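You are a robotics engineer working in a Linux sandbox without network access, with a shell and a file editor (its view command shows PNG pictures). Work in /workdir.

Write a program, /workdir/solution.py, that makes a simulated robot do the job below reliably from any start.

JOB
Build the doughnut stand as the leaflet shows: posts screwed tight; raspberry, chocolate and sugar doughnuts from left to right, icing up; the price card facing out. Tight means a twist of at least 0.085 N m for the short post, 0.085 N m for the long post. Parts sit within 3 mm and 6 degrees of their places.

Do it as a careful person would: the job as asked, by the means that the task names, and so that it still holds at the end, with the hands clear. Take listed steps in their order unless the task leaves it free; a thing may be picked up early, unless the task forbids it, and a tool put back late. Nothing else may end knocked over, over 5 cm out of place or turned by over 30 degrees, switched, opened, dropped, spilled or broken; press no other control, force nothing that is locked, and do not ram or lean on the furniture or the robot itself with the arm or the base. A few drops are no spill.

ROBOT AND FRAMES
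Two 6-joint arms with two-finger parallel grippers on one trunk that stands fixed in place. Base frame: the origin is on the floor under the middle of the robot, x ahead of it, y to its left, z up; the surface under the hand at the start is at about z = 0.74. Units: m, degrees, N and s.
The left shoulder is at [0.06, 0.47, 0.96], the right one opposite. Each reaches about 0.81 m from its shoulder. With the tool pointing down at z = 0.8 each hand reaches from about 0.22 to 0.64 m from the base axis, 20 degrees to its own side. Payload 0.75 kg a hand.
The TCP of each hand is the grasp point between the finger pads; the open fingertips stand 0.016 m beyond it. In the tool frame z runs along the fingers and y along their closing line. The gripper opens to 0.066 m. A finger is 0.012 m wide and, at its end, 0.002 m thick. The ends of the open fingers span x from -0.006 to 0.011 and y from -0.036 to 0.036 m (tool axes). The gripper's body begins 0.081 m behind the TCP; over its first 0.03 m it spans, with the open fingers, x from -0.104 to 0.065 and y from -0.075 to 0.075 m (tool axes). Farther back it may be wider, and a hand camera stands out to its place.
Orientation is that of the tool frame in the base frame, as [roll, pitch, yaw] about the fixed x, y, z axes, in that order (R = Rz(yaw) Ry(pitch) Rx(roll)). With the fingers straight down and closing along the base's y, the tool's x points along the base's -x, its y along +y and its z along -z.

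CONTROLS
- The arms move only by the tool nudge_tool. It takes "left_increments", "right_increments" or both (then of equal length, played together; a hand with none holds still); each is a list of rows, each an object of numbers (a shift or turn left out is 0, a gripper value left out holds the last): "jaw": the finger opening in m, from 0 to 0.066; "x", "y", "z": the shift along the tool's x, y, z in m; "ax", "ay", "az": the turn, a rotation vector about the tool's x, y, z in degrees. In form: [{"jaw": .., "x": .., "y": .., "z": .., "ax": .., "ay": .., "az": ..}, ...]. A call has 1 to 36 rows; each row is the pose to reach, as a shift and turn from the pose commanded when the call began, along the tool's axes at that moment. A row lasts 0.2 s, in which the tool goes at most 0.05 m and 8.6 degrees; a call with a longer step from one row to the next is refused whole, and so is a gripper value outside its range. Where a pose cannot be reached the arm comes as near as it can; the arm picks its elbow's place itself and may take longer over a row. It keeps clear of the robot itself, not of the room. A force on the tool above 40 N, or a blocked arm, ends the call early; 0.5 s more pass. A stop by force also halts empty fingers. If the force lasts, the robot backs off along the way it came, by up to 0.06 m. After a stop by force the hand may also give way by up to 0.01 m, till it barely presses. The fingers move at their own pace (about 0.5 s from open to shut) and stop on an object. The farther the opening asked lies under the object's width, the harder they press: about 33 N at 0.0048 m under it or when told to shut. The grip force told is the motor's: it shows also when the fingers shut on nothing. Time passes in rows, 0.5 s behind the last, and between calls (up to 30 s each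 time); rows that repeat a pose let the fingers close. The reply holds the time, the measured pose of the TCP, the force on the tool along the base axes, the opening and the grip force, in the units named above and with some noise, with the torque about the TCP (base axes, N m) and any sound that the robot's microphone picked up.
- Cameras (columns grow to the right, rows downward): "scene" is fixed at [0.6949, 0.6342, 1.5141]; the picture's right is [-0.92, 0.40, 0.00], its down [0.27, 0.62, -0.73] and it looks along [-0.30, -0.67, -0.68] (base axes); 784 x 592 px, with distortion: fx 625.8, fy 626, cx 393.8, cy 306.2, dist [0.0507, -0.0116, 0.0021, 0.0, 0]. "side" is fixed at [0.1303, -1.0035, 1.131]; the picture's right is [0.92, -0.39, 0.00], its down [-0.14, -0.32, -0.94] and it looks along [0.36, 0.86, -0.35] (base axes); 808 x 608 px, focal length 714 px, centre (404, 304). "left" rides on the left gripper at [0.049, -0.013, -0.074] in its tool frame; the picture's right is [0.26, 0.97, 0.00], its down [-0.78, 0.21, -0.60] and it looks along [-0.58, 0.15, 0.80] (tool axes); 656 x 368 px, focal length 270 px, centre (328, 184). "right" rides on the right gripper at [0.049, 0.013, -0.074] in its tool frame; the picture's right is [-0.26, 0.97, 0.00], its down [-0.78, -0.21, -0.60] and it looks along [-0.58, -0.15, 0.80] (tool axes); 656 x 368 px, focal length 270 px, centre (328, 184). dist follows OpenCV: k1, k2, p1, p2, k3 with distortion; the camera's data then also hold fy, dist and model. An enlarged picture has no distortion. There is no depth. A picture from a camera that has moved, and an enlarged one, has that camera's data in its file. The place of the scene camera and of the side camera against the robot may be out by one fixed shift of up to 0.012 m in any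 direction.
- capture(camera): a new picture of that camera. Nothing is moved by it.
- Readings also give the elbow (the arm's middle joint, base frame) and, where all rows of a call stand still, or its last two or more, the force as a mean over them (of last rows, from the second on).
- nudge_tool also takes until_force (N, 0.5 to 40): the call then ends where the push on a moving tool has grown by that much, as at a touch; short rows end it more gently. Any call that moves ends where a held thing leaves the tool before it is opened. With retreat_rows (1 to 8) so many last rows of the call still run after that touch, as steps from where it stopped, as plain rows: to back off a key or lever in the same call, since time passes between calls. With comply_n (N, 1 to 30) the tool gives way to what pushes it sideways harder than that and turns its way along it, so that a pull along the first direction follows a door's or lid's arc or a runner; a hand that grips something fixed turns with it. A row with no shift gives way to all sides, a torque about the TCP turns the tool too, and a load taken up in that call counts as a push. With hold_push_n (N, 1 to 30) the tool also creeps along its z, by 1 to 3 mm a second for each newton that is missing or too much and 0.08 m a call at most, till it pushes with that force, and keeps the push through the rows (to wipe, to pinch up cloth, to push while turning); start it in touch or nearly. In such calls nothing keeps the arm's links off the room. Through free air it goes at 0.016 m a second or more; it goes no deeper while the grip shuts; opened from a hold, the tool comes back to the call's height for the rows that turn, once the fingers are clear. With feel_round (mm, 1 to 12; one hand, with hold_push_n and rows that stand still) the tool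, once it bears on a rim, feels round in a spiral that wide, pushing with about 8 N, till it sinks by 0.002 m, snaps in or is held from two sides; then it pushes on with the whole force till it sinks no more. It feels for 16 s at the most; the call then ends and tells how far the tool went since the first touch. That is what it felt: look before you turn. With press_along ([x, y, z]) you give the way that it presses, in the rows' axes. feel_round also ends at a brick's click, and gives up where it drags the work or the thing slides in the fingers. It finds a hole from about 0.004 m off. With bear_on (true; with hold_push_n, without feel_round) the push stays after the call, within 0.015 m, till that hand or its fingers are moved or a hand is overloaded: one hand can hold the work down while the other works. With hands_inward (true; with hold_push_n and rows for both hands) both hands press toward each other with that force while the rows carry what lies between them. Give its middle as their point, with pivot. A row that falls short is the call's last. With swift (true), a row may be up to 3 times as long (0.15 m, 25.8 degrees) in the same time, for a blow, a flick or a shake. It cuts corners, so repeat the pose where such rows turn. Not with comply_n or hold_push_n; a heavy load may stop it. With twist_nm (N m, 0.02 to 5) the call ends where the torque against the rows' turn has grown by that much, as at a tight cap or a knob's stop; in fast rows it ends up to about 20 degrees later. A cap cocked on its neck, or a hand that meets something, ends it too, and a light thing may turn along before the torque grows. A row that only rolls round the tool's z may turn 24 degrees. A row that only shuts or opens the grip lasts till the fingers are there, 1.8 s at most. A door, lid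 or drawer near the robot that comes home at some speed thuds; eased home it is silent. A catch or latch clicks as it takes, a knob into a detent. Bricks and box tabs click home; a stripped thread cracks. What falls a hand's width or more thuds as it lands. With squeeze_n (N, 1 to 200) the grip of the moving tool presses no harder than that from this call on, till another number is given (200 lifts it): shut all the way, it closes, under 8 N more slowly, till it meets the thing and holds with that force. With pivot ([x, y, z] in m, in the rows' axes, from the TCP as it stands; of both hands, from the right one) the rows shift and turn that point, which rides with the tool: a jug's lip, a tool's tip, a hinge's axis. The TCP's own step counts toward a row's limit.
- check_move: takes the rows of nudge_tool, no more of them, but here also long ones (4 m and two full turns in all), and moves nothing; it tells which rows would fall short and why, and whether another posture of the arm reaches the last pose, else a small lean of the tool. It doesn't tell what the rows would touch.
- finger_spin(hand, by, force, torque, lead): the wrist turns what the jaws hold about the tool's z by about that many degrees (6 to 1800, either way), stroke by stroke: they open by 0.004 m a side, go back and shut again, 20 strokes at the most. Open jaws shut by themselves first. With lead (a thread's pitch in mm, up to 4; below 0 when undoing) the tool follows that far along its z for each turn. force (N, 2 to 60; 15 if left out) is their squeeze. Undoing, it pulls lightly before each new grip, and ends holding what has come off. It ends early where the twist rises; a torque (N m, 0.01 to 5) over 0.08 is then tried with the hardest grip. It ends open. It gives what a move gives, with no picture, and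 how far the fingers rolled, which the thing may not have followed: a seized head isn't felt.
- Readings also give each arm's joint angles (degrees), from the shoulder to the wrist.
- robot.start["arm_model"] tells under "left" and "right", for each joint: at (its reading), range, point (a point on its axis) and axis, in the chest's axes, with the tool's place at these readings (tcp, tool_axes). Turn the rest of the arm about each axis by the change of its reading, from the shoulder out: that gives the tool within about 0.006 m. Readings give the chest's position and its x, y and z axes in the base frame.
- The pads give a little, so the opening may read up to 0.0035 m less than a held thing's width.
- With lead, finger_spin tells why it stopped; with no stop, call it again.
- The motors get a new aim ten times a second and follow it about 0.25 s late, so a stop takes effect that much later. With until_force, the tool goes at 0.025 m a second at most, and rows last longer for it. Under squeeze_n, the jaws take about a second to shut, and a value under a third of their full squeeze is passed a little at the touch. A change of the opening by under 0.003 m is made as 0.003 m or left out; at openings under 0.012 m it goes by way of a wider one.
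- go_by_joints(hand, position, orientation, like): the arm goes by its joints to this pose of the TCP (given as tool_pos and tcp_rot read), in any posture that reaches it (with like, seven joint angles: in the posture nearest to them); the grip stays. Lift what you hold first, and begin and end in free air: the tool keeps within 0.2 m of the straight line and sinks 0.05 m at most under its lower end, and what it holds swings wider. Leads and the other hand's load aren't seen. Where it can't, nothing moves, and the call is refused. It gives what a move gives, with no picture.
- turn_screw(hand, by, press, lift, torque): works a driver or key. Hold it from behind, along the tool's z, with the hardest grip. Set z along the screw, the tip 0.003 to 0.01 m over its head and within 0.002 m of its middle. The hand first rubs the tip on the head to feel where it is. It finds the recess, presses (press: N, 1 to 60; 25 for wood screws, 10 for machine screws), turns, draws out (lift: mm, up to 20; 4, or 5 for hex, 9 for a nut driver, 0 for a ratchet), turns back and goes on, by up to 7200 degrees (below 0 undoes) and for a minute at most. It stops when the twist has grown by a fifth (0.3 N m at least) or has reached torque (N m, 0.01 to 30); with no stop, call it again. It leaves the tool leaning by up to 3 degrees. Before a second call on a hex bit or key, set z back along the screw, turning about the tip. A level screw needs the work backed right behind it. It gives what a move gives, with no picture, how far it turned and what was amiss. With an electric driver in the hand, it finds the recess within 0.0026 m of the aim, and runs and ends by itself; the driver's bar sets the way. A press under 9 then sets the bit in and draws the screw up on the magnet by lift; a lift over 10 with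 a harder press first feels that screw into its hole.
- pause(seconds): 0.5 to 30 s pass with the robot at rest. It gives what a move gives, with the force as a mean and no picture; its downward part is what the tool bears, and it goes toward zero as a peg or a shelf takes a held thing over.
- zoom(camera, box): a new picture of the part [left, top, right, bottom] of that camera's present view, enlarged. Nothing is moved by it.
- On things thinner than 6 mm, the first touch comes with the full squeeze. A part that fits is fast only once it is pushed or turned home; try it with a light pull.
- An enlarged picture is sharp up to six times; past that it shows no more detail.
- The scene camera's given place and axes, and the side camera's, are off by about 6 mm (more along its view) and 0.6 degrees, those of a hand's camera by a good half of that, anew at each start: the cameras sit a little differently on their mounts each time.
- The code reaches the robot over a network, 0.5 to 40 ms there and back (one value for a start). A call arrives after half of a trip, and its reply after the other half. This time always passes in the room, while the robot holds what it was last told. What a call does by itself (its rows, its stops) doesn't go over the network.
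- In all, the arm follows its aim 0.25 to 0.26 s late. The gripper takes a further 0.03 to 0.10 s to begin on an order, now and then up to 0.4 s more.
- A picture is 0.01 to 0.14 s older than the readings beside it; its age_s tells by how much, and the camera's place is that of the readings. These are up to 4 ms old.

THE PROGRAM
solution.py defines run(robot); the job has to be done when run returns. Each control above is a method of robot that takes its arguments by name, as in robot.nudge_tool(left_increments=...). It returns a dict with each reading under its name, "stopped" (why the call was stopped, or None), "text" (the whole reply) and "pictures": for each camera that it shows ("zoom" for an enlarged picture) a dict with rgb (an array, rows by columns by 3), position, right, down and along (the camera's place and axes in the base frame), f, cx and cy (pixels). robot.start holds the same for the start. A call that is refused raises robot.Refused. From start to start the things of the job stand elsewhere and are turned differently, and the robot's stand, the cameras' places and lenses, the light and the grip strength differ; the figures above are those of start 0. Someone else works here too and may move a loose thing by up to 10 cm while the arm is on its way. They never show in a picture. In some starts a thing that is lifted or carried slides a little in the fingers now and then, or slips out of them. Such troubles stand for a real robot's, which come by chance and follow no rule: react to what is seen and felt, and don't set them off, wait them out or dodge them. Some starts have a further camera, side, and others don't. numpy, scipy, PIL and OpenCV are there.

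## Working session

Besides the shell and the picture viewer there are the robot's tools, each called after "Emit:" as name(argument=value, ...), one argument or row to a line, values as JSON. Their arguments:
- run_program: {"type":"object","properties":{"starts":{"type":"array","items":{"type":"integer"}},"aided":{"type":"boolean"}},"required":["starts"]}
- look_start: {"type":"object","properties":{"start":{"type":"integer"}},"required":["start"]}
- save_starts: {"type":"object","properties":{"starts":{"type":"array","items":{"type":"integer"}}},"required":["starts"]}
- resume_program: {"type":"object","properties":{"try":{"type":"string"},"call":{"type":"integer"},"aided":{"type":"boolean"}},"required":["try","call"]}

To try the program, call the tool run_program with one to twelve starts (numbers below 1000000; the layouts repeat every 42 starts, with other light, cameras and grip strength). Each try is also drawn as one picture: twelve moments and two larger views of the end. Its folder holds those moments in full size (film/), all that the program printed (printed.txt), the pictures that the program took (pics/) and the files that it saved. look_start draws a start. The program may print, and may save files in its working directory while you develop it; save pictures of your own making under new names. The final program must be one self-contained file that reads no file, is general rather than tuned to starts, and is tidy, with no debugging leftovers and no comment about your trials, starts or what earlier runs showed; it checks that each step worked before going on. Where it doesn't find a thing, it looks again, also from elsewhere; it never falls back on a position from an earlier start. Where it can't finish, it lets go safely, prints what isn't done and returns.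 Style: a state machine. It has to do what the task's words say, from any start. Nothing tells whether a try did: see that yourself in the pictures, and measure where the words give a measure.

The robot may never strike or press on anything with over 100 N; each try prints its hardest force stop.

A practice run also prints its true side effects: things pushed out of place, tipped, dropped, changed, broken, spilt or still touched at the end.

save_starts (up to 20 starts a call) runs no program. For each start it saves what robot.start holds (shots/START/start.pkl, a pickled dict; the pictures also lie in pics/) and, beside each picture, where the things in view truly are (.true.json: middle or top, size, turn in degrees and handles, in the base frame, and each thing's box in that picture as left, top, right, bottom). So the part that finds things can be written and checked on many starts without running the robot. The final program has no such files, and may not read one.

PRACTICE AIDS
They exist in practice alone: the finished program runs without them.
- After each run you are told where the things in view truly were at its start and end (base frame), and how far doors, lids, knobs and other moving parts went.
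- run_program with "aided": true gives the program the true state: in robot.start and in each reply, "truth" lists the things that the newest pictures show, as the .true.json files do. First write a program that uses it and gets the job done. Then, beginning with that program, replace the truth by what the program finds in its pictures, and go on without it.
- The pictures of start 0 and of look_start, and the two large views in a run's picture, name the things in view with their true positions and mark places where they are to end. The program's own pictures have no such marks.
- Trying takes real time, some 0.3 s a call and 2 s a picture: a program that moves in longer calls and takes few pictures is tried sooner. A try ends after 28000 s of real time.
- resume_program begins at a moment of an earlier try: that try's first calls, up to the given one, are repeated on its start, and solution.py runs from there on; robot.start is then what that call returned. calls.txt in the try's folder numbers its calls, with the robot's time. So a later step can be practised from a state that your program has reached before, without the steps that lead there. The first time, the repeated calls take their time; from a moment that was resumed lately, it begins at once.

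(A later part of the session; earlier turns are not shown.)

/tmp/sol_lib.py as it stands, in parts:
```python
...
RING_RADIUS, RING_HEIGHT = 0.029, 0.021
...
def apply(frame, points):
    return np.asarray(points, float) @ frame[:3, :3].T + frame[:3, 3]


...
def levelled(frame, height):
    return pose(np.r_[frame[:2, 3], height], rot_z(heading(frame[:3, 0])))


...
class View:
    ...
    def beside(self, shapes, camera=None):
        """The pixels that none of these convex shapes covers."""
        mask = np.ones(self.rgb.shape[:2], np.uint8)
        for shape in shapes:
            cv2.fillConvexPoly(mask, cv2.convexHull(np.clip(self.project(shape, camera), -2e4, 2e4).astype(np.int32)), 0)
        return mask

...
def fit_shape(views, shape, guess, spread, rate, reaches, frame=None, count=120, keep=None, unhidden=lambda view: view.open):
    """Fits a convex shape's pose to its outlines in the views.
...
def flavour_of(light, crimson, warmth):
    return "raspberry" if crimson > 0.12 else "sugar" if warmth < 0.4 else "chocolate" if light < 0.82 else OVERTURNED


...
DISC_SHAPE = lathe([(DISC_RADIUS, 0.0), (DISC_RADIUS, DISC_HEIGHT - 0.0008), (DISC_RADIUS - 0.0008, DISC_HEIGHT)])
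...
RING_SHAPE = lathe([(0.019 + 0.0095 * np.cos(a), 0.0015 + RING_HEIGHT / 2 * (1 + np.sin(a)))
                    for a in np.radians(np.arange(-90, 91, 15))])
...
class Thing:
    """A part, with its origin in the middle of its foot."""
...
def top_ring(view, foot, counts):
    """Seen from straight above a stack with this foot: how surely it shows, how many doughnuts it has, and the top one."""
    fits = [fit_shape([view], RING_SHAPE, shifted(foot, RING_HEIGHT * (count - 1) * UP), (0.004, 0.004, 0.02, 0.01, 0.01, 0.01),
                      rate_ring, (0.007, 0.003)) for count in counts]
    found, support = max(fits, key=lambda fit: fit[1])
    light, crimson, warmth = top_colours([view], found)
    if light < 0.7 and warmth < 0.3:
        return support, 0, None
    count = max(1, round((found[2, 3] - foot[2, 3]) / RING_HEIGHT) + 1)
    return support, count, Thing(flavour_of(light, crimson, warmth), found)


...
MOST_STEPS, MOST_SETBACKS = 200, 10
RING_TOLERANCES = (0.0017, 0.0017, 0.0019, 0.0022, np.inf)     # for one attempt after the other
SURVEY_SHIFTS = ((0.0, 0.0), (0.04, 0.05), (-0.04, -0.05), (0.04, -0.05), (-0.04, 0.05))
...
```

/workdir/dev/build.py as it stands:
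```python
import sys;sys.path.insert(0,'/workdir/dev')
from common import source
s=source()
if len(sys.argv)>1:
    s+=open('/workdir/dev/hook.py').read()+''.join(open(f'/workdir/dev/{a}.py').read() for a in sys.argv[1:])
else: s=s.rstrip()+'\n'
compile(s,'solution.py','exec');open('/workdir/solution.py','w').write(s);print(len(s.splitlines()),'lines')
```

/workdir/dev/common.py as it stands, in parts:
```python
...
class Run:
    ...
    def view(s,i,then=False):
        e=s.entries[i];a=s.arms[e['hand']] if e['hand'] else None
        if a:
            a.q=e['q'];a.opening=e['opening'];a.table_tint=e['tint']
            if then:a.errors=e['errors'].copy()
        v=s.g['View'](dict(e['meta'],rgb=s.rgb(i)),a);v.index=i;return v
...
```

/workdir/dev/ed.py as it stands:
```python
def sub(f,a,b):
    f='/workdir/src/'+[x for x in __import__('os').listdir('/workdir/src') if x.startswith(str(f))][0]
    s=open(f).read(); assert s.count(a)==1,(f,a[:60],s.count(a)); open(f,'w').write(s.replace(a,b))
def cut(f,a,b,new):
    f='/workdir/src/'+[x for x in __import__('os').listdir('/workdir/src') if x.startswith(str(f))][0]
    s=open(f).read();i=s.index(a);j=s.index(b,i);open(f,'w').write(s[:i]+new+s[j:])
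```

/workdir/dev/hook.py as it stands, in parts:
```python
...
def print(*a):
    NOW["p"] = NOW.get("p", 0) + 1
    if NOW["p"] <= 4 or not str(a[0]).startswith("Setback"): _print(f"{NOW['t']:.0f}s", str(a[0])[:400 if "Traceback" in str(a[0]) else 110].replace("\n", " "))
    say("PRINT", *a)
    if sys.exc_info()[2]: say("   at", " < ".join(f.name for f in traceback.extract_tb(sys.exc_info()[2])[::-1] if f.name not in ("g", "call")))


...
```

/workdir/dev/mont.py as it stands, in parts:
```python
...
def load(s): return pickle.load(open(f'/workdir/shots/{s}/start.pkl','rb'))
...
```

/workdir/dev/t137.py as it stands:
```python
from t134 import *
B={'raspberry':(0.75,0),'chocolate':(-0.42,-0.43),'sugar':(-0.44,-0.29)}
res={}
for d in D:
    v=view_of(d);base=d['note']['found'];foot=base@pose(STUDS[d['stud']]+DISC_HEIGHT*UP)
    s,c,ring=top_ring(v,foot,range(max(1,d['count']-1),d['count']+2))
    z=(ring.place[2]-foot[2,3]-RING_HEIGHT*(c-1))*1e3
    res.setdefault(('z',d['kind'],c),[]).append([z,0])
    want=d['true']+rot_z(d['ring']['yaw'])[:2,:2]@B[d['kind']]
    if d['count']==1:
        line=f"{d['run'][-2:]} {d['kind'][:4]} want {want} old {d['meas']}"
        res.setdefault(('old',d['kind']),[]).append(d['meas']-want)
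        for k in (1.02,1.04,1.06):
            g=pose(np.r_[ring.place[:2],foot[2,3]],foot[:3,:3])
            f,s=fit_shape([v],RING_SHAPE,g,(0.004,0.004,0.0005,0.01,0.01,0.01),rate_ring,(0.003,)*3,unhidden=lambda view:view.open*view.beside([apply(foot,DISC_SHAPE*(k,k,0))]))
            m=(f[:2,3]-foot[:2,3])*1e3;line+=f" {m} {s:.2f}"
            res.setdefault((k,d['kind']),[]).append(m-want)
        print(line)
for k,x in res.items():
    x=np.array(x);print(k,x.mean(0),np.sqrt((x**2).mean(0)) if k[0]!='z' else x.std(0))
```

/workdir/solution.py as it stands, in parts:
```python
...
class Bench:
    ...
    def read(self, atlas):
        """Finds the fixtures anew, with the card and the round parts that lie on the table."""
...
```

```bash
cd /workdir/dev; sed -i 's/g=pose(np.r_\[ring.place\[:2\],foot\[2,3\]\]/g=pose(np.r_[ring.place[:2],foot[2,3]+0.002]/; s/for k in (1.02,1.04,1.06)/for k in (1.0,1.02,1.035)/' t137.py; python3 t137.py | grep choc
```

```text
61 choc want [ 2.23 -1.94] old [ 1.9 -1.1] [ 3.45 -2.03] 0.92 [ 3.46 -1.93] 0.89 [ 3.33 -1.87] 0.95
61 choc want [ 0.23 -0.94] old [0.5 0.2] [0.4  0.14] 0.85 [0.87 0.19] 0.86 [1.56 0.2 ] 0.88
62 choc want [0.31 0.38] old [0.3 0.4] [0.37 0.44] 0.82 [0.24 0.33] 0.87 [0.42 0.17] 0.60
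65 choc want [1.32 2.33] old [1.1 1.5] [1.46 1.69] 0.97 [1.54 1.69] 0.97 [1.78 1.95] 0.94
65 choc want [-0.7   1.33] old [-0.   0.7] [-0.08  0.49] 0.93 [-0.01  0.36] 0.90 [0.21 0.44] 0.95
66 choc want [2.39 3.14] old [1.  1.2] [1.41 1.35] 0.78 [1.58 1.59] 0.76 [1.4  1.58] 0.66
67 choc want [2.43 0.82] old [1.7 1.4] [2.8 1.2] 0.80 [3.15 1.17] 0.79 [2.97 0.59] 0.82
67 choc want [ 1.43 -1.18] old [ 0.8 -0.3] [ 1.24 -0.42] 0.88 [ 1.48 -0.38] 0.80 [ 1.56 -0.34] 0.81
68 choc want [ 0.09 -1.03] old [ 0.4 -1.1] [ 0.25 -1.33] 0.82 [ 0.03 -1.17] 0.84 [ 0.5  -0.79] 0.80
69 choc want [-0.51 -0.98] old [ 0.4 -0.8] [ 0.69 -0.81] 0.88 [ 0.58 -0.81] 0.86 [ 0.23 -1.29] 0.86
71 choc want [-1.1  -0.25] old [-0.7  0.3] [-1.39  0.17] 0.88 [-1.31  0.07] 0.85 [-1.3   0.04] 0.83
('z', 'chocolate', 1) [3.47 0.  ] [1.96 0.  ]
('old', 'chocolate') [-0.06  0.07] [0.65 0.87]
(1.0, 'chocolate') [ 0.23 -0.07] [0.65 0.77]
(1.02, 'chocolate') [ 0.32 -0.05] [0.67 0.74]
(1.035, 'chocolate') [ 0.41 -0.09] [0.74 0.72]
('z', 'chocolate', 2) [2.16 0.  ] [1.11 0.  ]
('z', 'chocolate', 3) [3.08 0.  ] [1.2 0. ]
('z', 'chocolate', 4) [2.87 0.  ] [0.85 0.  ]
```

```bash
cd /workdir/dev; cat > e.py <<'EOF'
from ed import *
sub(58,'''    count = max(1, round((found[2, 3] - foot[2, 3]) / RING_HEIGHT) + 1)
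    return support, count, Thing(flavour_of(light, crimson, warmth), found)
''','''    count, flavour = max(1, round((found[2, 3] - foot[2, 3]) / RING_HEIGHT) + 1), flavour_of(light, crimson, warmth)
    if count == 1 and flavour == "chocolate":   # where the disc's rim shows beside it, the two look alike
        beside_disc = view.open * view.beside([apply(foot, DISC_SHAPE * (1.02, 1.02, 0.0))])
        found = fit_shape([view], RING_SHAPE, levelled(found, foot[2, 3] + 0.0015), (0.004, 0.004, 0.0005, 0.01, 0.01, 0.01),
                          rate_ring, (0.003, 0.003, 0.003), unhidden=lambda _: beside_disc)[0]
    return support, count, Thing(flavour, found)
''')
sub(80,'(0.0017, 0.0017, 0.0019, 0.0022, np.inf)','(0.0016, 0.0016, 0.0018, 0.0021, np.inf)')
EOF
python3 e.py; python3 t134.py; python3 - <<'EOF'
import pickle,numpy as np
from common import *
D=pickle.load(open('/tmp/stacks.pkl','rb'))
import collections
runs=collections.defaultdict(list)
for d in D:runs[d['run']].append(d)
for r,ds in runs.items():
    last={}
    for d in ds:
        k=(d['stud'],d['count'])
        if k not in last or d['i']-last[k]['i']<5:last[k]=d
    log=pickle.load(open(r+'/log.pkl','rb'))
    out=[]
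    for k,d in last.items():
        p=np.array(d['ring']['centre']);q=None
        for e in log[::-1]:
            c=[x for x in e.get('truth') or [] if 'dough' in x['name'] and np.linalg.norm(np.array(x['centre'])-p)<0.008]
            if c:q=np.array(c[0]['centre']);break
        out.append(tuple(((q-p)[:2]*1e3).round().astype(int).tolist()))
    print(r[-11:],out)
EOF
```

```text
61 m[ 1.9 -1.1] t[ 2.  -2.5] [ 3.59 -2.01  1.51] 0.94 77 cam [  0.26   1.16 204.22]
61 m[0.5 0.2] t[-0.  -1.5] [0.69 0.07 1.55] 0.9 76 cam [  0.44   0.56 214.63]
62 m[0.3 0.4] t[0.6 0.9] [0.27 0.33 1.76] 0.85 77 cam [ -0.21  -0.4  208.99]
65 m[1.1 1.5] t[1.5 2.9] [1.63 1.81 1.66] 0.98 98 cam [ -0.58   0.51 204.63]
65 m[-0.   0.7] t[-0.5  1.9] [0.09 0.64 1.45] 0.92 99 cam [ -0.24   0.17 209.79]
66 m[1.  1.2] t[1.9 2.8] [1.56 1.64 1.71] 0.86 51 cam [ -0.71   0.46 208.06]
67 m[1.7 1.4] t[2.  0.4] [3.09 0.87 1.31] 0.88 55 cam [ -5.27   3.66 213.1 ]
67 m[ 0.8 -0.3] t[ 1.  -1.6] [ 1.43 -0.49  1.27] 0.87 59 cam [ -1.15   1.92 210.83]
68 m[ 0.4 -1.1] t[-0.2 -0.5] [ 0.2  -1.21  1.72] 0.87 62 cam [ -0.22  -0.83 210.46]
69 m[ 0.4 -0.8] t[-1.1 -1.1] [ 0.63 -0.86  1.38] 0.89 70 cam [  0.85   0.04 209.33]
71 m[-0.7  0.3] t[-1.5 -0.7] [-1.42 -0.02  1.4 ] 0.88 85 cam [ -0.22  -0.27 211.02]
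057_start61 [(0, 0), (0, -1), (0, 0), (0, 1), (0, 0), (0, 0), (0, 0), (0, 0), (0, 0), (0, 0)]
057_start62 [(0, 0), (0, 0), (0, 0), (0, 0), (0, 0), (0, 0), (0, 0), (0, 0), (0, 0), (0, 0)]
057_start65 [(-1, 0), (0, 0), (0, 0), (0, 0), (0, 0), (0, 0), (0, 0), (0, 0), (0, 0), (0, 0)]
057_start66 [(0, 0), (0, 0), (0, 0), (0, 0), (0, 0), (0, 0), (0, 0), (0, 0), (0, 0), (0, 0)]
057_start67 [(0, 0), (0, 0), (0, 0), (0, 0), (0, -1), (0, 0), (0, 0), (-1, 0), (0, 0), (0, 0)]
057_start68 [(0, 0), (0, 0), (0, 0), (0, 0), (0, 0), (0, 0), (0, 0), (0, 0), (0, 1), (0, 0)]
057_start69 [(0, 0), (0, 0), (0, 0), (0, 0), (-2, 3), (1, 0), (0, 0), (0, 0), (0, 0), (0, 0)]
057_start71 [(1, -1), (0, 0), (1, -1), (0, 0), (0, -1), (1, -1), (0, -1), (0, -1), (1, 0), (0, 0)]
053_start49 [(0, 0), (0, 0), (0, 0)]
```

```bash
cd /workdir; F='veins\|   fit\|   held \|== call\|press\|picked\|find_base\|roll\|play\|hauled\|outlines'; grep -v "$F" runs/057_start69/trace.txt | sed -n '/stack 1 1/,/stack 2 1/p' | cut -c1-200; cd dev; python3 - <<'EOF'
import pickle,numpy as np
log=pickle.load(open('/workdir/runs/057_start69/log.pkl','rb'))
prev=None
for e in log:
    if e['kind']!='call':continue
    c=sorted([tuple(x['centre'])+(x['tilt'],) for x in e.get('truth') or [] if 'choc' in x['name'] and 0.78<x['centre'][2]<0.86],key=lambda c:c[2])
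    c=[x for x in c if 0.80<x[2]<0.815]
    if c and c!=prev:print(e['n'],c);prev=c
EOF
```

```text
1295s c856 v169    stack 1 1 chocolate [ 0.4 -0.8] true [-1.1 -1.1]
1295s c856 v169 ferry
1312s c859 v170 pick right chocolate [ 396. -292.  746.] tilt 0 az 30
1316s c863 v172 PRINT Setback in DOUGHNUTS: the chocolate is not where it was
1316s c863 v172    at measure < pick < ferry < fetch < doughnuts < work
1321s c866 v172 survey
1376s c906 v191 bench {'disc': 0, 'card': 1, 'raspberry': 0, 'chocolate': 3, 'sugar': 3, 'overturned doughnut': 0, 'short post': 0, 'long post': 0} base [437.5 117.4] 71
1376s c906 v191 ferry
1388s c908 v192 pick right chocolate [ 492. -284.  746.] tilt 0 az 20
1400s c918 v195 set_down [376. -92. 740.]
1409s c924 v195 pick left chocolate [375.3 -92.1 740. ] tilt 20 az -60
1431s c934 v198 thread_ring 1
1450s c946 v200    stack 1 2 chocolate [ 1.1 -0.5] true [-0.1 -1.1]
1450s c946 v200 ferry
1464s c949 v201 pick right chocolate [ 580. -404.  746.] tilt 0 az -30
1478s c961 v204 set_down [376. -92. 740.]
1488s c967 v204 pick left chocolate [375.4 -93.3 740. ] tilt 20 az -60
1510s c977 v207 thread_ring 1
1525s c986 v209    stack 1 3 chocolate [2.1 1.4] true [0.9 1.9]
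1534s c991 v210    retaken True left tilt 0 0.0483
1541s c997 v211    stack 1 3 chocolate [-1.1  0.4] true [-2.1 -0.1]
1541s c997 v211 ferry
1553s c1000 v212 pick right chocolate [ 576. -232.  746.] tilt 10 az 30
1564s c1009 v215 set_down [376. -92. 740.]
1573s c1015 v215 pick left chocolate [376.8 -91.8 740. ] tilt 20 az -60
1597s c1028 v218 thread_ring 1
1614s c1039 v220    stack 1 4 chocolate [ 1.7 -1. ] true [ 1.9 -0.1]
1623s c1044 v221    retaken True left tilt 0 0.05
1631s c1052 v222    stack 1 4 chocolate [-0.6 -0.8] true [-0.1 -0.1]
1631s c1052 v222 ferry
1648s c1055 v223 pick right sugar [ 576. -320.  746.] tilt 0 az 10
1660s c1065 v226 set_down [376. -92. 740.]
1669s c1071 v226 pick left sugar [376.9 -90.2 740. ] tilt 20 az -60
1691s c1081 v229 thread_ring 2
1710s c1093 v231    stack 2 1 sugar [ 0.6 -0.6] true [ 1.1 -0.3]
850 [(0.416, 0.128, 0.808, 1)]
851 [(0.414, 0.128, 0.806, 0)]
852 [(0.415, 0.127, 0.807, 1)]
940 [(0.416, 0.127, 0.81, 0)]
943 [(0.416, 0.127, 0.808, 0)]
983 [(0.414, 0.13, 0.808, 0)]
```

```bash
cd /workdir/dev; python3 - <<'EOF'
import pickle,numpy as np
log=pickle.load(open('/workdir/runs/057_start69/log.pkl','rb'))
prev=None
for e in log:
    if e['kind']!='call' or not 972<=e['n']<=986:continue
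    c=sorted([tuple(x['centre'])+(x['tilt'],) for x in e.get('truth') or [] if 'choc' in x['name'] and 0.8<x['centre'][2]],key=lambda c:c[2])
    r=e['reply']
    print(e['n'],e['name'],r['t'],r['left_tool_pos'],r['left_tcp_rot'],r['left_opening'],r['left_force'],c)
EOF
sed -n '/^class Arm/,$p' ../src/30_arm.py
```

```text
class Arm:
    """One arm, with a model of its joint errors and of its joints' friction.

    Poses are true poses in the base frame; joints are in the terms of the readings.
    """

    def __init__(self, robot, hand):
        self.robot, self.hand = robot, hand
        self.side = 1.0 if hand == "right" else -1.0
        self.shoulder = SHOULDERS[hand]
        self.errors = np.zeros(15)          # joint offsets, gravity flex, camera mount
        self.lag_trim = np.zeros((6, 2))    # learnt part of the lag, by joint and direction
        self.command = None                 # joints last commanded; None when not known
        self.load = None                    # points of the held thing, in the tool frame
        self.table_tint = None
        self.take_reading(robot.start)
        self.jaw = self.opening
        self.nominal_mount = inverse(self.forward(self.q)) @ picture_pose(robot.start["pictures"][hand])

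    # ---- model
    def chain(self, q):
        turned = rot_z(self.side * q[0])
        upper = turned @ rot_y(q[1])
        fore = upper @ rot_y(q[2])
        rolled = fore @ rot_z(self.side * q[3])
        tool = rolled @ rot_y(q[4]) @ rot_z(self.side * q[5])
        elbow = self.shoulder + upper @ UPPER_ARM
        wrist = elbow + fore[:, 2] * FOREARM
        points = np.array([self.shoulder, self.shoulder, elbow, wrist, wrist, wrist])
        axes = np.array([self.side * UP, turned[:, 1], turned[:, 1], self.side * fore[:, 2], rolled[:, 1],
                         self.side * tool[:, 2]])
        return pose(wrist + tool[:, 2] * HAND_LENGTH, tool), points, axes

    def forward(self, q):
        return self.chain(q)[0]

    def backward(self, tool):
        wrist = tool[:3, 3] - tool[:3, 2] * HAND_LENGTH - self.shoulder
        span, upper = np.linalg.norm(wrist), np.linalg.norm(UPPER_ARM)
        if not 0.1 < span < upper + FOREARM:
            return None
        at_shoulder = np.degrees(np.arccos((upper ** 2 + span ** 2 - FOREARM ** 2) / (2 * upper * span)))
        at_wrist = np.degrees(np.arccos((FOREARM ** 2 + span ** 2 - upper ** 2) / (2 * FOREARM * span)))
        slope = heading((wrist[2], np.hypot(wrist[0], wrist[1])))
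        lift = slope - at_shoulder - heading(UPPER_ARM[[2, 0]])
        rest = (rot_z(heading(wrist)) @ rot_y(slope + at_wrist)).T @ tool[:3, :3]
        return np.array([self.side * heading(wrist), lift, slope + at_wrist - lift, self.side * heading(rest[:, 2]),
                         np.degrees(np.arccos(np.clip(rest[2, 2], -1, 1))),
                         self.side * heading((-rest[2, 0], rest[2, 1]))])

    @staticmethod
    def weight_torques(q):
        """Rough torques of the arm's own weight about the shoulder, the elbow and the wrist (N m)."""
        upper = np.linalg.norm(UPPER_ARM) * np.sin(np.radians(q[1] + heading(UPPER_ARM[[2, 0]])))
        fore = FOREARM * np.sin(np.radians(q[1] + q[2]))
        hand = 0.08 * np.sin(np.radians(q[1] + q[2] + q[4] * np.sign(np.cos(np.radians(q[3])))))
        return 7.85 * np.array([2.5 * upper + 1.5 * fore + hand, 1.5 * fore + hand, hand])

    def joint_errors(self, q, errors):
        total = errors[:6].copy()
        total[[1, 2, 4]] += errors[6:9] * self.weight_torques(q)
        return total

    def tool_at(self, q, errors=None):
        return self.forward(q + self.joint_errors(q, self.errors if errors is None else errors))

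    def mount(self, errors=None):
        return self.nominal_mount @ from_twist((self.errors if errors is None else errors)[9:])

    def joints_for(self, tool):
        """The readings at which the tool truly has this pose, or None if it is out of reach."""
        q = self.backward(tool)
        if q is None:
            return None
        q = q - self.joint_errors(q - self.joint_errors(q, self.errors), self.errors)
        return q if np.all(q > JOINT_LOW) and np.all(q < JOINT_HIGH) else None

    @property
    def tool(self):
        return self.tool_at(self.q)

    def bearing(self, place):
        return heading(np.asarray(place)[:2] - self.shoulder[:2])

    def take_reading(self, reply):
        """Fuses the rounded joint angles with the finer readings of the tool and the elbow."""
        q = np.delete(np.array(reply[self.hand + "_joint angles"], float), 2)
        turn = Rotation.from_euler("xyz", reply[self.hand + "_tcp_rot"], degrees=True).as_matrix()
        tool, points, axes = self.chain(q)
        at_tool = np.radians(np.cross(axes, tool[:3, 3] - points).T)
        at_elbow = np.radians(np.cross(axes, points[2] - points).T) * (np.arange(6) < 2)
        metre = 700.0
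        slopes = np.vstack([np.eye(6), axes.T, metre * at_tool, metre * at_elbow])
        misses = np.r_[np.zeros(6), to_twist(pose(rotation=turn @ tool[:3, :3].T))[3:],
                       metre * (reply[self.hand + "_tool_pos"] - tool[:3, 3]),
                       metre * (reply[self.hand + "_elbow"] - points[2])]
        self.q = q + np.linalg.lstsq(slopes, misses, rcond=None)[0]
        self.opening = reply[self.hand + "_opening"]
        self.reply = reply

    # ---- motion
    def lag(self, q, way):
        """How far each joint ends from its command when it moves the given way (-1, 0 or 1)."""
        shoulder, elbow, wrist = self.weight_torques(q)
        sag = np.array([0.0, 0.165 * shoulder, 0.15 * elbow, 0.0, 0.1 + 0.3 * wrist, 0.0])
        friction = np.array([0.30, 0.108 * abs(shoulder), 0.42, 0.18, 0.22, 0.40])
        trim = np.where(way == 0, self.lag_trim.mean(1), self.lag_trim[np.arange(6), (way > 0).astype(int)])
        return sag - way * friction + trim

    def sync(self):
        """Makes the commanded pose known again, without moving."""
        command = self.q - self.lag(self.q, np.zeros(6))
        command[2] = max(command[2], JOINT_LOW[2] - 6.0)
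        tool = self.forward(command)
        self.take_reading(self.robot.go_by_joints(
            hand=self.hand, position=tool[:3, 3].tolist(), like=np.insert(command, 2, 0.0).tolist(),
            orientation=Rotation.from_matrix(tool[:3, :3]).as_euler("xyz", degrees=True).tolist()))
        self.command = command

    def nudge(self, twists, **options):
        rows = [dict(zip(("x", "y", "z", "ax", "ay", "az"), map(float, twist)), jaw=min(float(self.jaw), WIDE_OPEN))
                for twist in twists]
        self.command = None
        self.take_reading(self.robot.nudge_tool(**{self.hand + "_increments": rows}, **options))
        if "out of reach" in self.reply["text"]:
            raise Setback(f"the {self.hand} arm fell short of a pose")

    def send(self, commands, **options):
        """Plays joint commands, a row each, with rows put in between where a step is too long."""
        if self.command is None:
            self.sync()
        rows = [self.command]
        for command in commands:
            step = to_twist(inverse(self.forward(rows[-1])) @ self.forward(command))
            parts = int(max(np.linalg.norm(step[:3]) / 0.045, np.linalg.norm(step[3:]) / 8.0)) + 1
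            rows += list(np.linspace(rows[-1], command, parts + 1)[1:])
        for first in range(1, len(rows), 36):
            origin = inverse(self.forward(self.command))
            batch = rows[first:first + 36]
            self.nudge([to_twist(origin @ self.forward(row)) for row in batch], **options)
            if self.reply["stopped"]:
                raise Setback(f"the {self.hand} arm was stopped: {self.reply['stopped']}")
            self.command = batch[-1]

    def follow(self, path, learn=True, rest=0):
        """Leads the joints along a path, commanding each ahead by its friction."""
        if self.command is None:
            self.sync()
        way, anchor, commands = np.zeros(6), self.q.copy(), []
        for q in path:
            moving = np.abs(q - anchor) > (0.04, 0.07, 0.08, 0.1, 0.1, 0.3)
            way = np.where(moving, np.sign(q - anchor), way)
            anchor = np.where(moving, q, anchor)
            commands.append(q - self.lag(q, way))
        self.send(commands + commands[-1:] * rest)
        miss = self.q - path[-1]
        if learn and np.abs(miss).max() < 2.0:
            for joint in np.flatnonzero(way):
                self.lag_trim[joint, int(way[joint] > 0)] += 0.4 * miss[joint]
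            self.lag_trim = np.clip(self.lag_trim, -0.7, 0.7)

    def line_path(self, start, goal, speed):
        """Joints along a straight line of the tool, a row apart; None if a part is out of reach."""
        twist = to_twist(inverse(start) @ goal)
        rows = int(max(np.linalg.norm(twist[:3]) / (0.2 * speed), np.linalg.norm(twist[3:]) / 5.0)) + 1
        path = [self.joints_for(start @ from_twist(twist * (row + 1) / rows)) for row in range(rows)]
        return None if any(q is None for q in path) else path

    def line(self, goal, speed=0.05, **options):
        path = self.line_path(self.tool, goal, speed)
        if path is None:
            raise Setback(f"a pose is out of the {self.hand} arm's reach")
        self.follow(path, **options)

    def glide(self, corners, speed=0.2):
        """Runs through joint corners with a soft start and a soft stop."""
        corners = np.array([self.q] + list(corners))
        tools = [self.forward(q) for q in corners]
        steps = [to_twist(inverse(a) @ b) for a, b in zip(tools, tools[1:])]
        rows = np.cumsum([0.0] + [max(np.linalg.norm(step[:3]) / (0.2 * speed), np.linalg.norm(step[3:]) / 7.5,
                                      np.abs(turn).max() / 7.5, 1e-3)
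                                  for step, turn in zip(steps, np.diff(corners, axis=0))])
        count = int(np.ceil(rows[-1])) + 3
        paces = np.minimum(1.0, np.minimum(np.arange(1, count + 1), np.arange(count, 0, -1)) / 3.0)
        stations = np.cumsum(paces) / paces.sum() * rows[-1]
        self.follow([np.array([np.interp(s, rows, column) for column in corners.T]) for s in stations], rest=1)

    def settle(self, goal, point=FINGERTIP, level=0.0007, height=0.001, tries=8):
        """Corrects the pose until a point of the tool is within the tolerances of its place."""
        for _ in range(tries):
            miss = apply(self.tool, point) - apply(goal, point)
            if np.hypot(miss[0], miss[1]) <= level and abs(miss[2]) <= height:
                return True
            self.line(goal)
        return False

    def grip(self, opening, squeeze=200, rows=3):
        """Sets the fingers while the arm stands still."""
        self.jaw = opening
        if self.command is None:
            self.nudge(np.zeros((rows, 6)), squeeze_n=squeeze)
        else:
            self.send([self.q - self.lag(self.q, np.zeros(6))] * rows, squeeze_n=squeeze)

    def roll(self, degrees, pace=20.0, **options):
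        """Turns the tool about its own axis; tells whether the turn ran to its end."""
        if self.command is None:
            self.sync()
        angles, command = np.linspace(0, degrees, int(abs(degrees) / pace) + 2)[1:], self.command
        self.nudge([(0, 0, 0, 0, 0, angle) for angle in angles], **options)
        self.command = None if self.reply["stopped"] else command + np.eye(6)[5] * self.side * degrees
        return not self.reply["stopped"]

    def haul(self, shift):
        """Pulls a heavy load along a level line, bearing a part of its weight, for as far as the arm's strength goes."""
        start, length = self.tool, np.linalg.norm(shift)
        force, progress = 4.0 * shift / length + 6.0 * UP, []
        while len(progress) < 8 or progress[-1] > progress[-8] + 0.003:
            progress.append((self.tool[:3, 3] - start[:3, 3]) @ shift / length)
            behind, aim = (shifted(start, shift * min(1.0, (progress[-1] + ahead) / length) + 0.002 * UP)
                           for ahead in (0.0, 0.01))
            origin, q = self.joints_for(behind), self.joints_for(aim)
            if progress[-1] > length - 0.004 or self.opening < 0.001 or origin is None or q is None:
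                return
            _, points, axes = self.chain(q)
            free = q - self.lag(q, np.sign(q - origin) * (np.abs(q - origin) > 0.1))
            give = COMPLIANCE[:, None] * np.cross(axes, aim[:3, 3] - points)
            while flat_distance(self.forward(free + give @ force)[:3, 3], self.forward(self.q)[:3, 3]) > MOST_LEAD:
                force[:2] *= 0.95
            self.send(np.linspace(self.command, free + give @ force, 3)[1:])
            force += (200.0, 200.0, 1500.0) * (aim[:3, 3] - self.tool[:3, 3])
            force[2] = np.clip(force[2], -3.0, 20.0)

    # ---- the hand's camera
    def look(self):
        return View(self.robot.capture(camera=self.hand)["pictures"][self.hand], self)

Traceback (most recent call last):
  File "<stdin>", line 8, in <module>
KeyError: 't'
```

```bash
cd /workdir/dev; python3 - <<'EOF'
import pickle,numpy as np
log=pickle.load(open('/workdir/runs/057_start69/log.pkl','rb'))
prev=None
for e in log:
    if e['kind']!='call' or not 972<=e['n']<=986:continue
    c=sorted([tuple(x['centre'])+(x['tilt'],) for x in e.get('truth') or [] if 'choc' in x['name'] and 0.8<x['centre'][2]],key=lambda c:c[2])
    r=e['reply']
    print(e['n'],e['name'],[r.get(k) for k in('t','left_tool_pos','left_tcp_rot','left_opening')],c)
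EOF
```

```text
972 capture [None, None, None, None] [(0.416, 0.127, 0.808, 0)]
973 nudge_tool [1503.9, [0.3726, -0.0934, 0.7669], [175.4, 19.6, 114.1], 0.0657] [(0.416, 0.127, 0.808, 0)]
974 nudge_tool [1505.2, [0.3731, -0.0947, 0.7605], [175.4, 19.6, 114.2], 0.0657] [(0.416, 0.127, 0.808, 0)]
975 nudge_tool [1508.1, [0.373, -0.0944, 0.7604], [175.4, 19.5, 114.1], 0.0483] [(0.416, 0.127, 0.808, 0)]
976 nudge_tool [1509.7, [0.3726, -0.0941, 0.7854], [175.5, 19.4, 114.4], 0.0483] [(0.416, 0.127, 0.808, 0)]
977 capture [None, None, None, None] [(0.416, 0.127, 0.808, 0)]
978 nudge_tool [1514.0, [0.4162, 0.1245, 0.9187], [175.3, 19.9, 134.7], 0.0483] [(0.416, 0.127, 0.808, 0), (0.416, 0.128, 0.908, 0)]
979 capture [None, None, None, None] [(0.416, 0.127, 0.808, 0), (0.416, 0.128, 0.908, 0)]
980 nudge_tool [1515.3, [0.4165, 0.1235, 0.9088], [175.4, 19.9, 134.6], 0.0483] [(0.416, 0.127, 0.808, 0), (0.416, 0.127, 0.898, 0)]
981 nudge_tool [1517.4, [0.4152, 0.1228, 0.8547], [175.4, 20.3, 133.9], 0.0483] [(0.416, 0.127, 0.808, 0), (0.416, 0.127, 0.844, 1)]
982 nudge_tool [1519.0, [0.4146, 0.1227, 0.8428], [175.4, 20.2, 133.7], 0.0483] [(0.416, 0.127, 0.808, 0), (0.416, 0.128, 0.832, 1)]
983 nudge_tool [1520.3, [0.414, 0.1236, 0.8421], [175.4, 19.9, 133.7], 0.0659] [(0.414, 0.13, 0.808, 0), (0.417, 0.13, 0.829, 0)]
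984 nudge_tool [1521.6, [0.4049, 0.1318, 0.8747], [175.4, 20.1, 134.1], 0.0659] [(0.414, 0.13, 0.808, 0), (0.417, 0.13, 0.829, 0)]
985 nudge_tool [1524.8, [0.4317, 0.137, 0.9001], [177.5, -22.3, 177.4], 0.0659] [(0.414, 0.13, 0.808, 0), (0.417, 0.13, 0.829, 0)]
986 capture [None, None, None, None] [(0.414, 0.13, 0.808, 0), (0.417, 0.13, 0.829, 0)]
```

```bash
cd /workdir; cp -r src src_058; python3 dev/build.py none; python3 -c "import ast;ast.parse(open('solution.py').read())"; df -h /workdir | tail -1
```

```text
2900 lines
/dev/vda        252G  4.3G   77G   6% /
```

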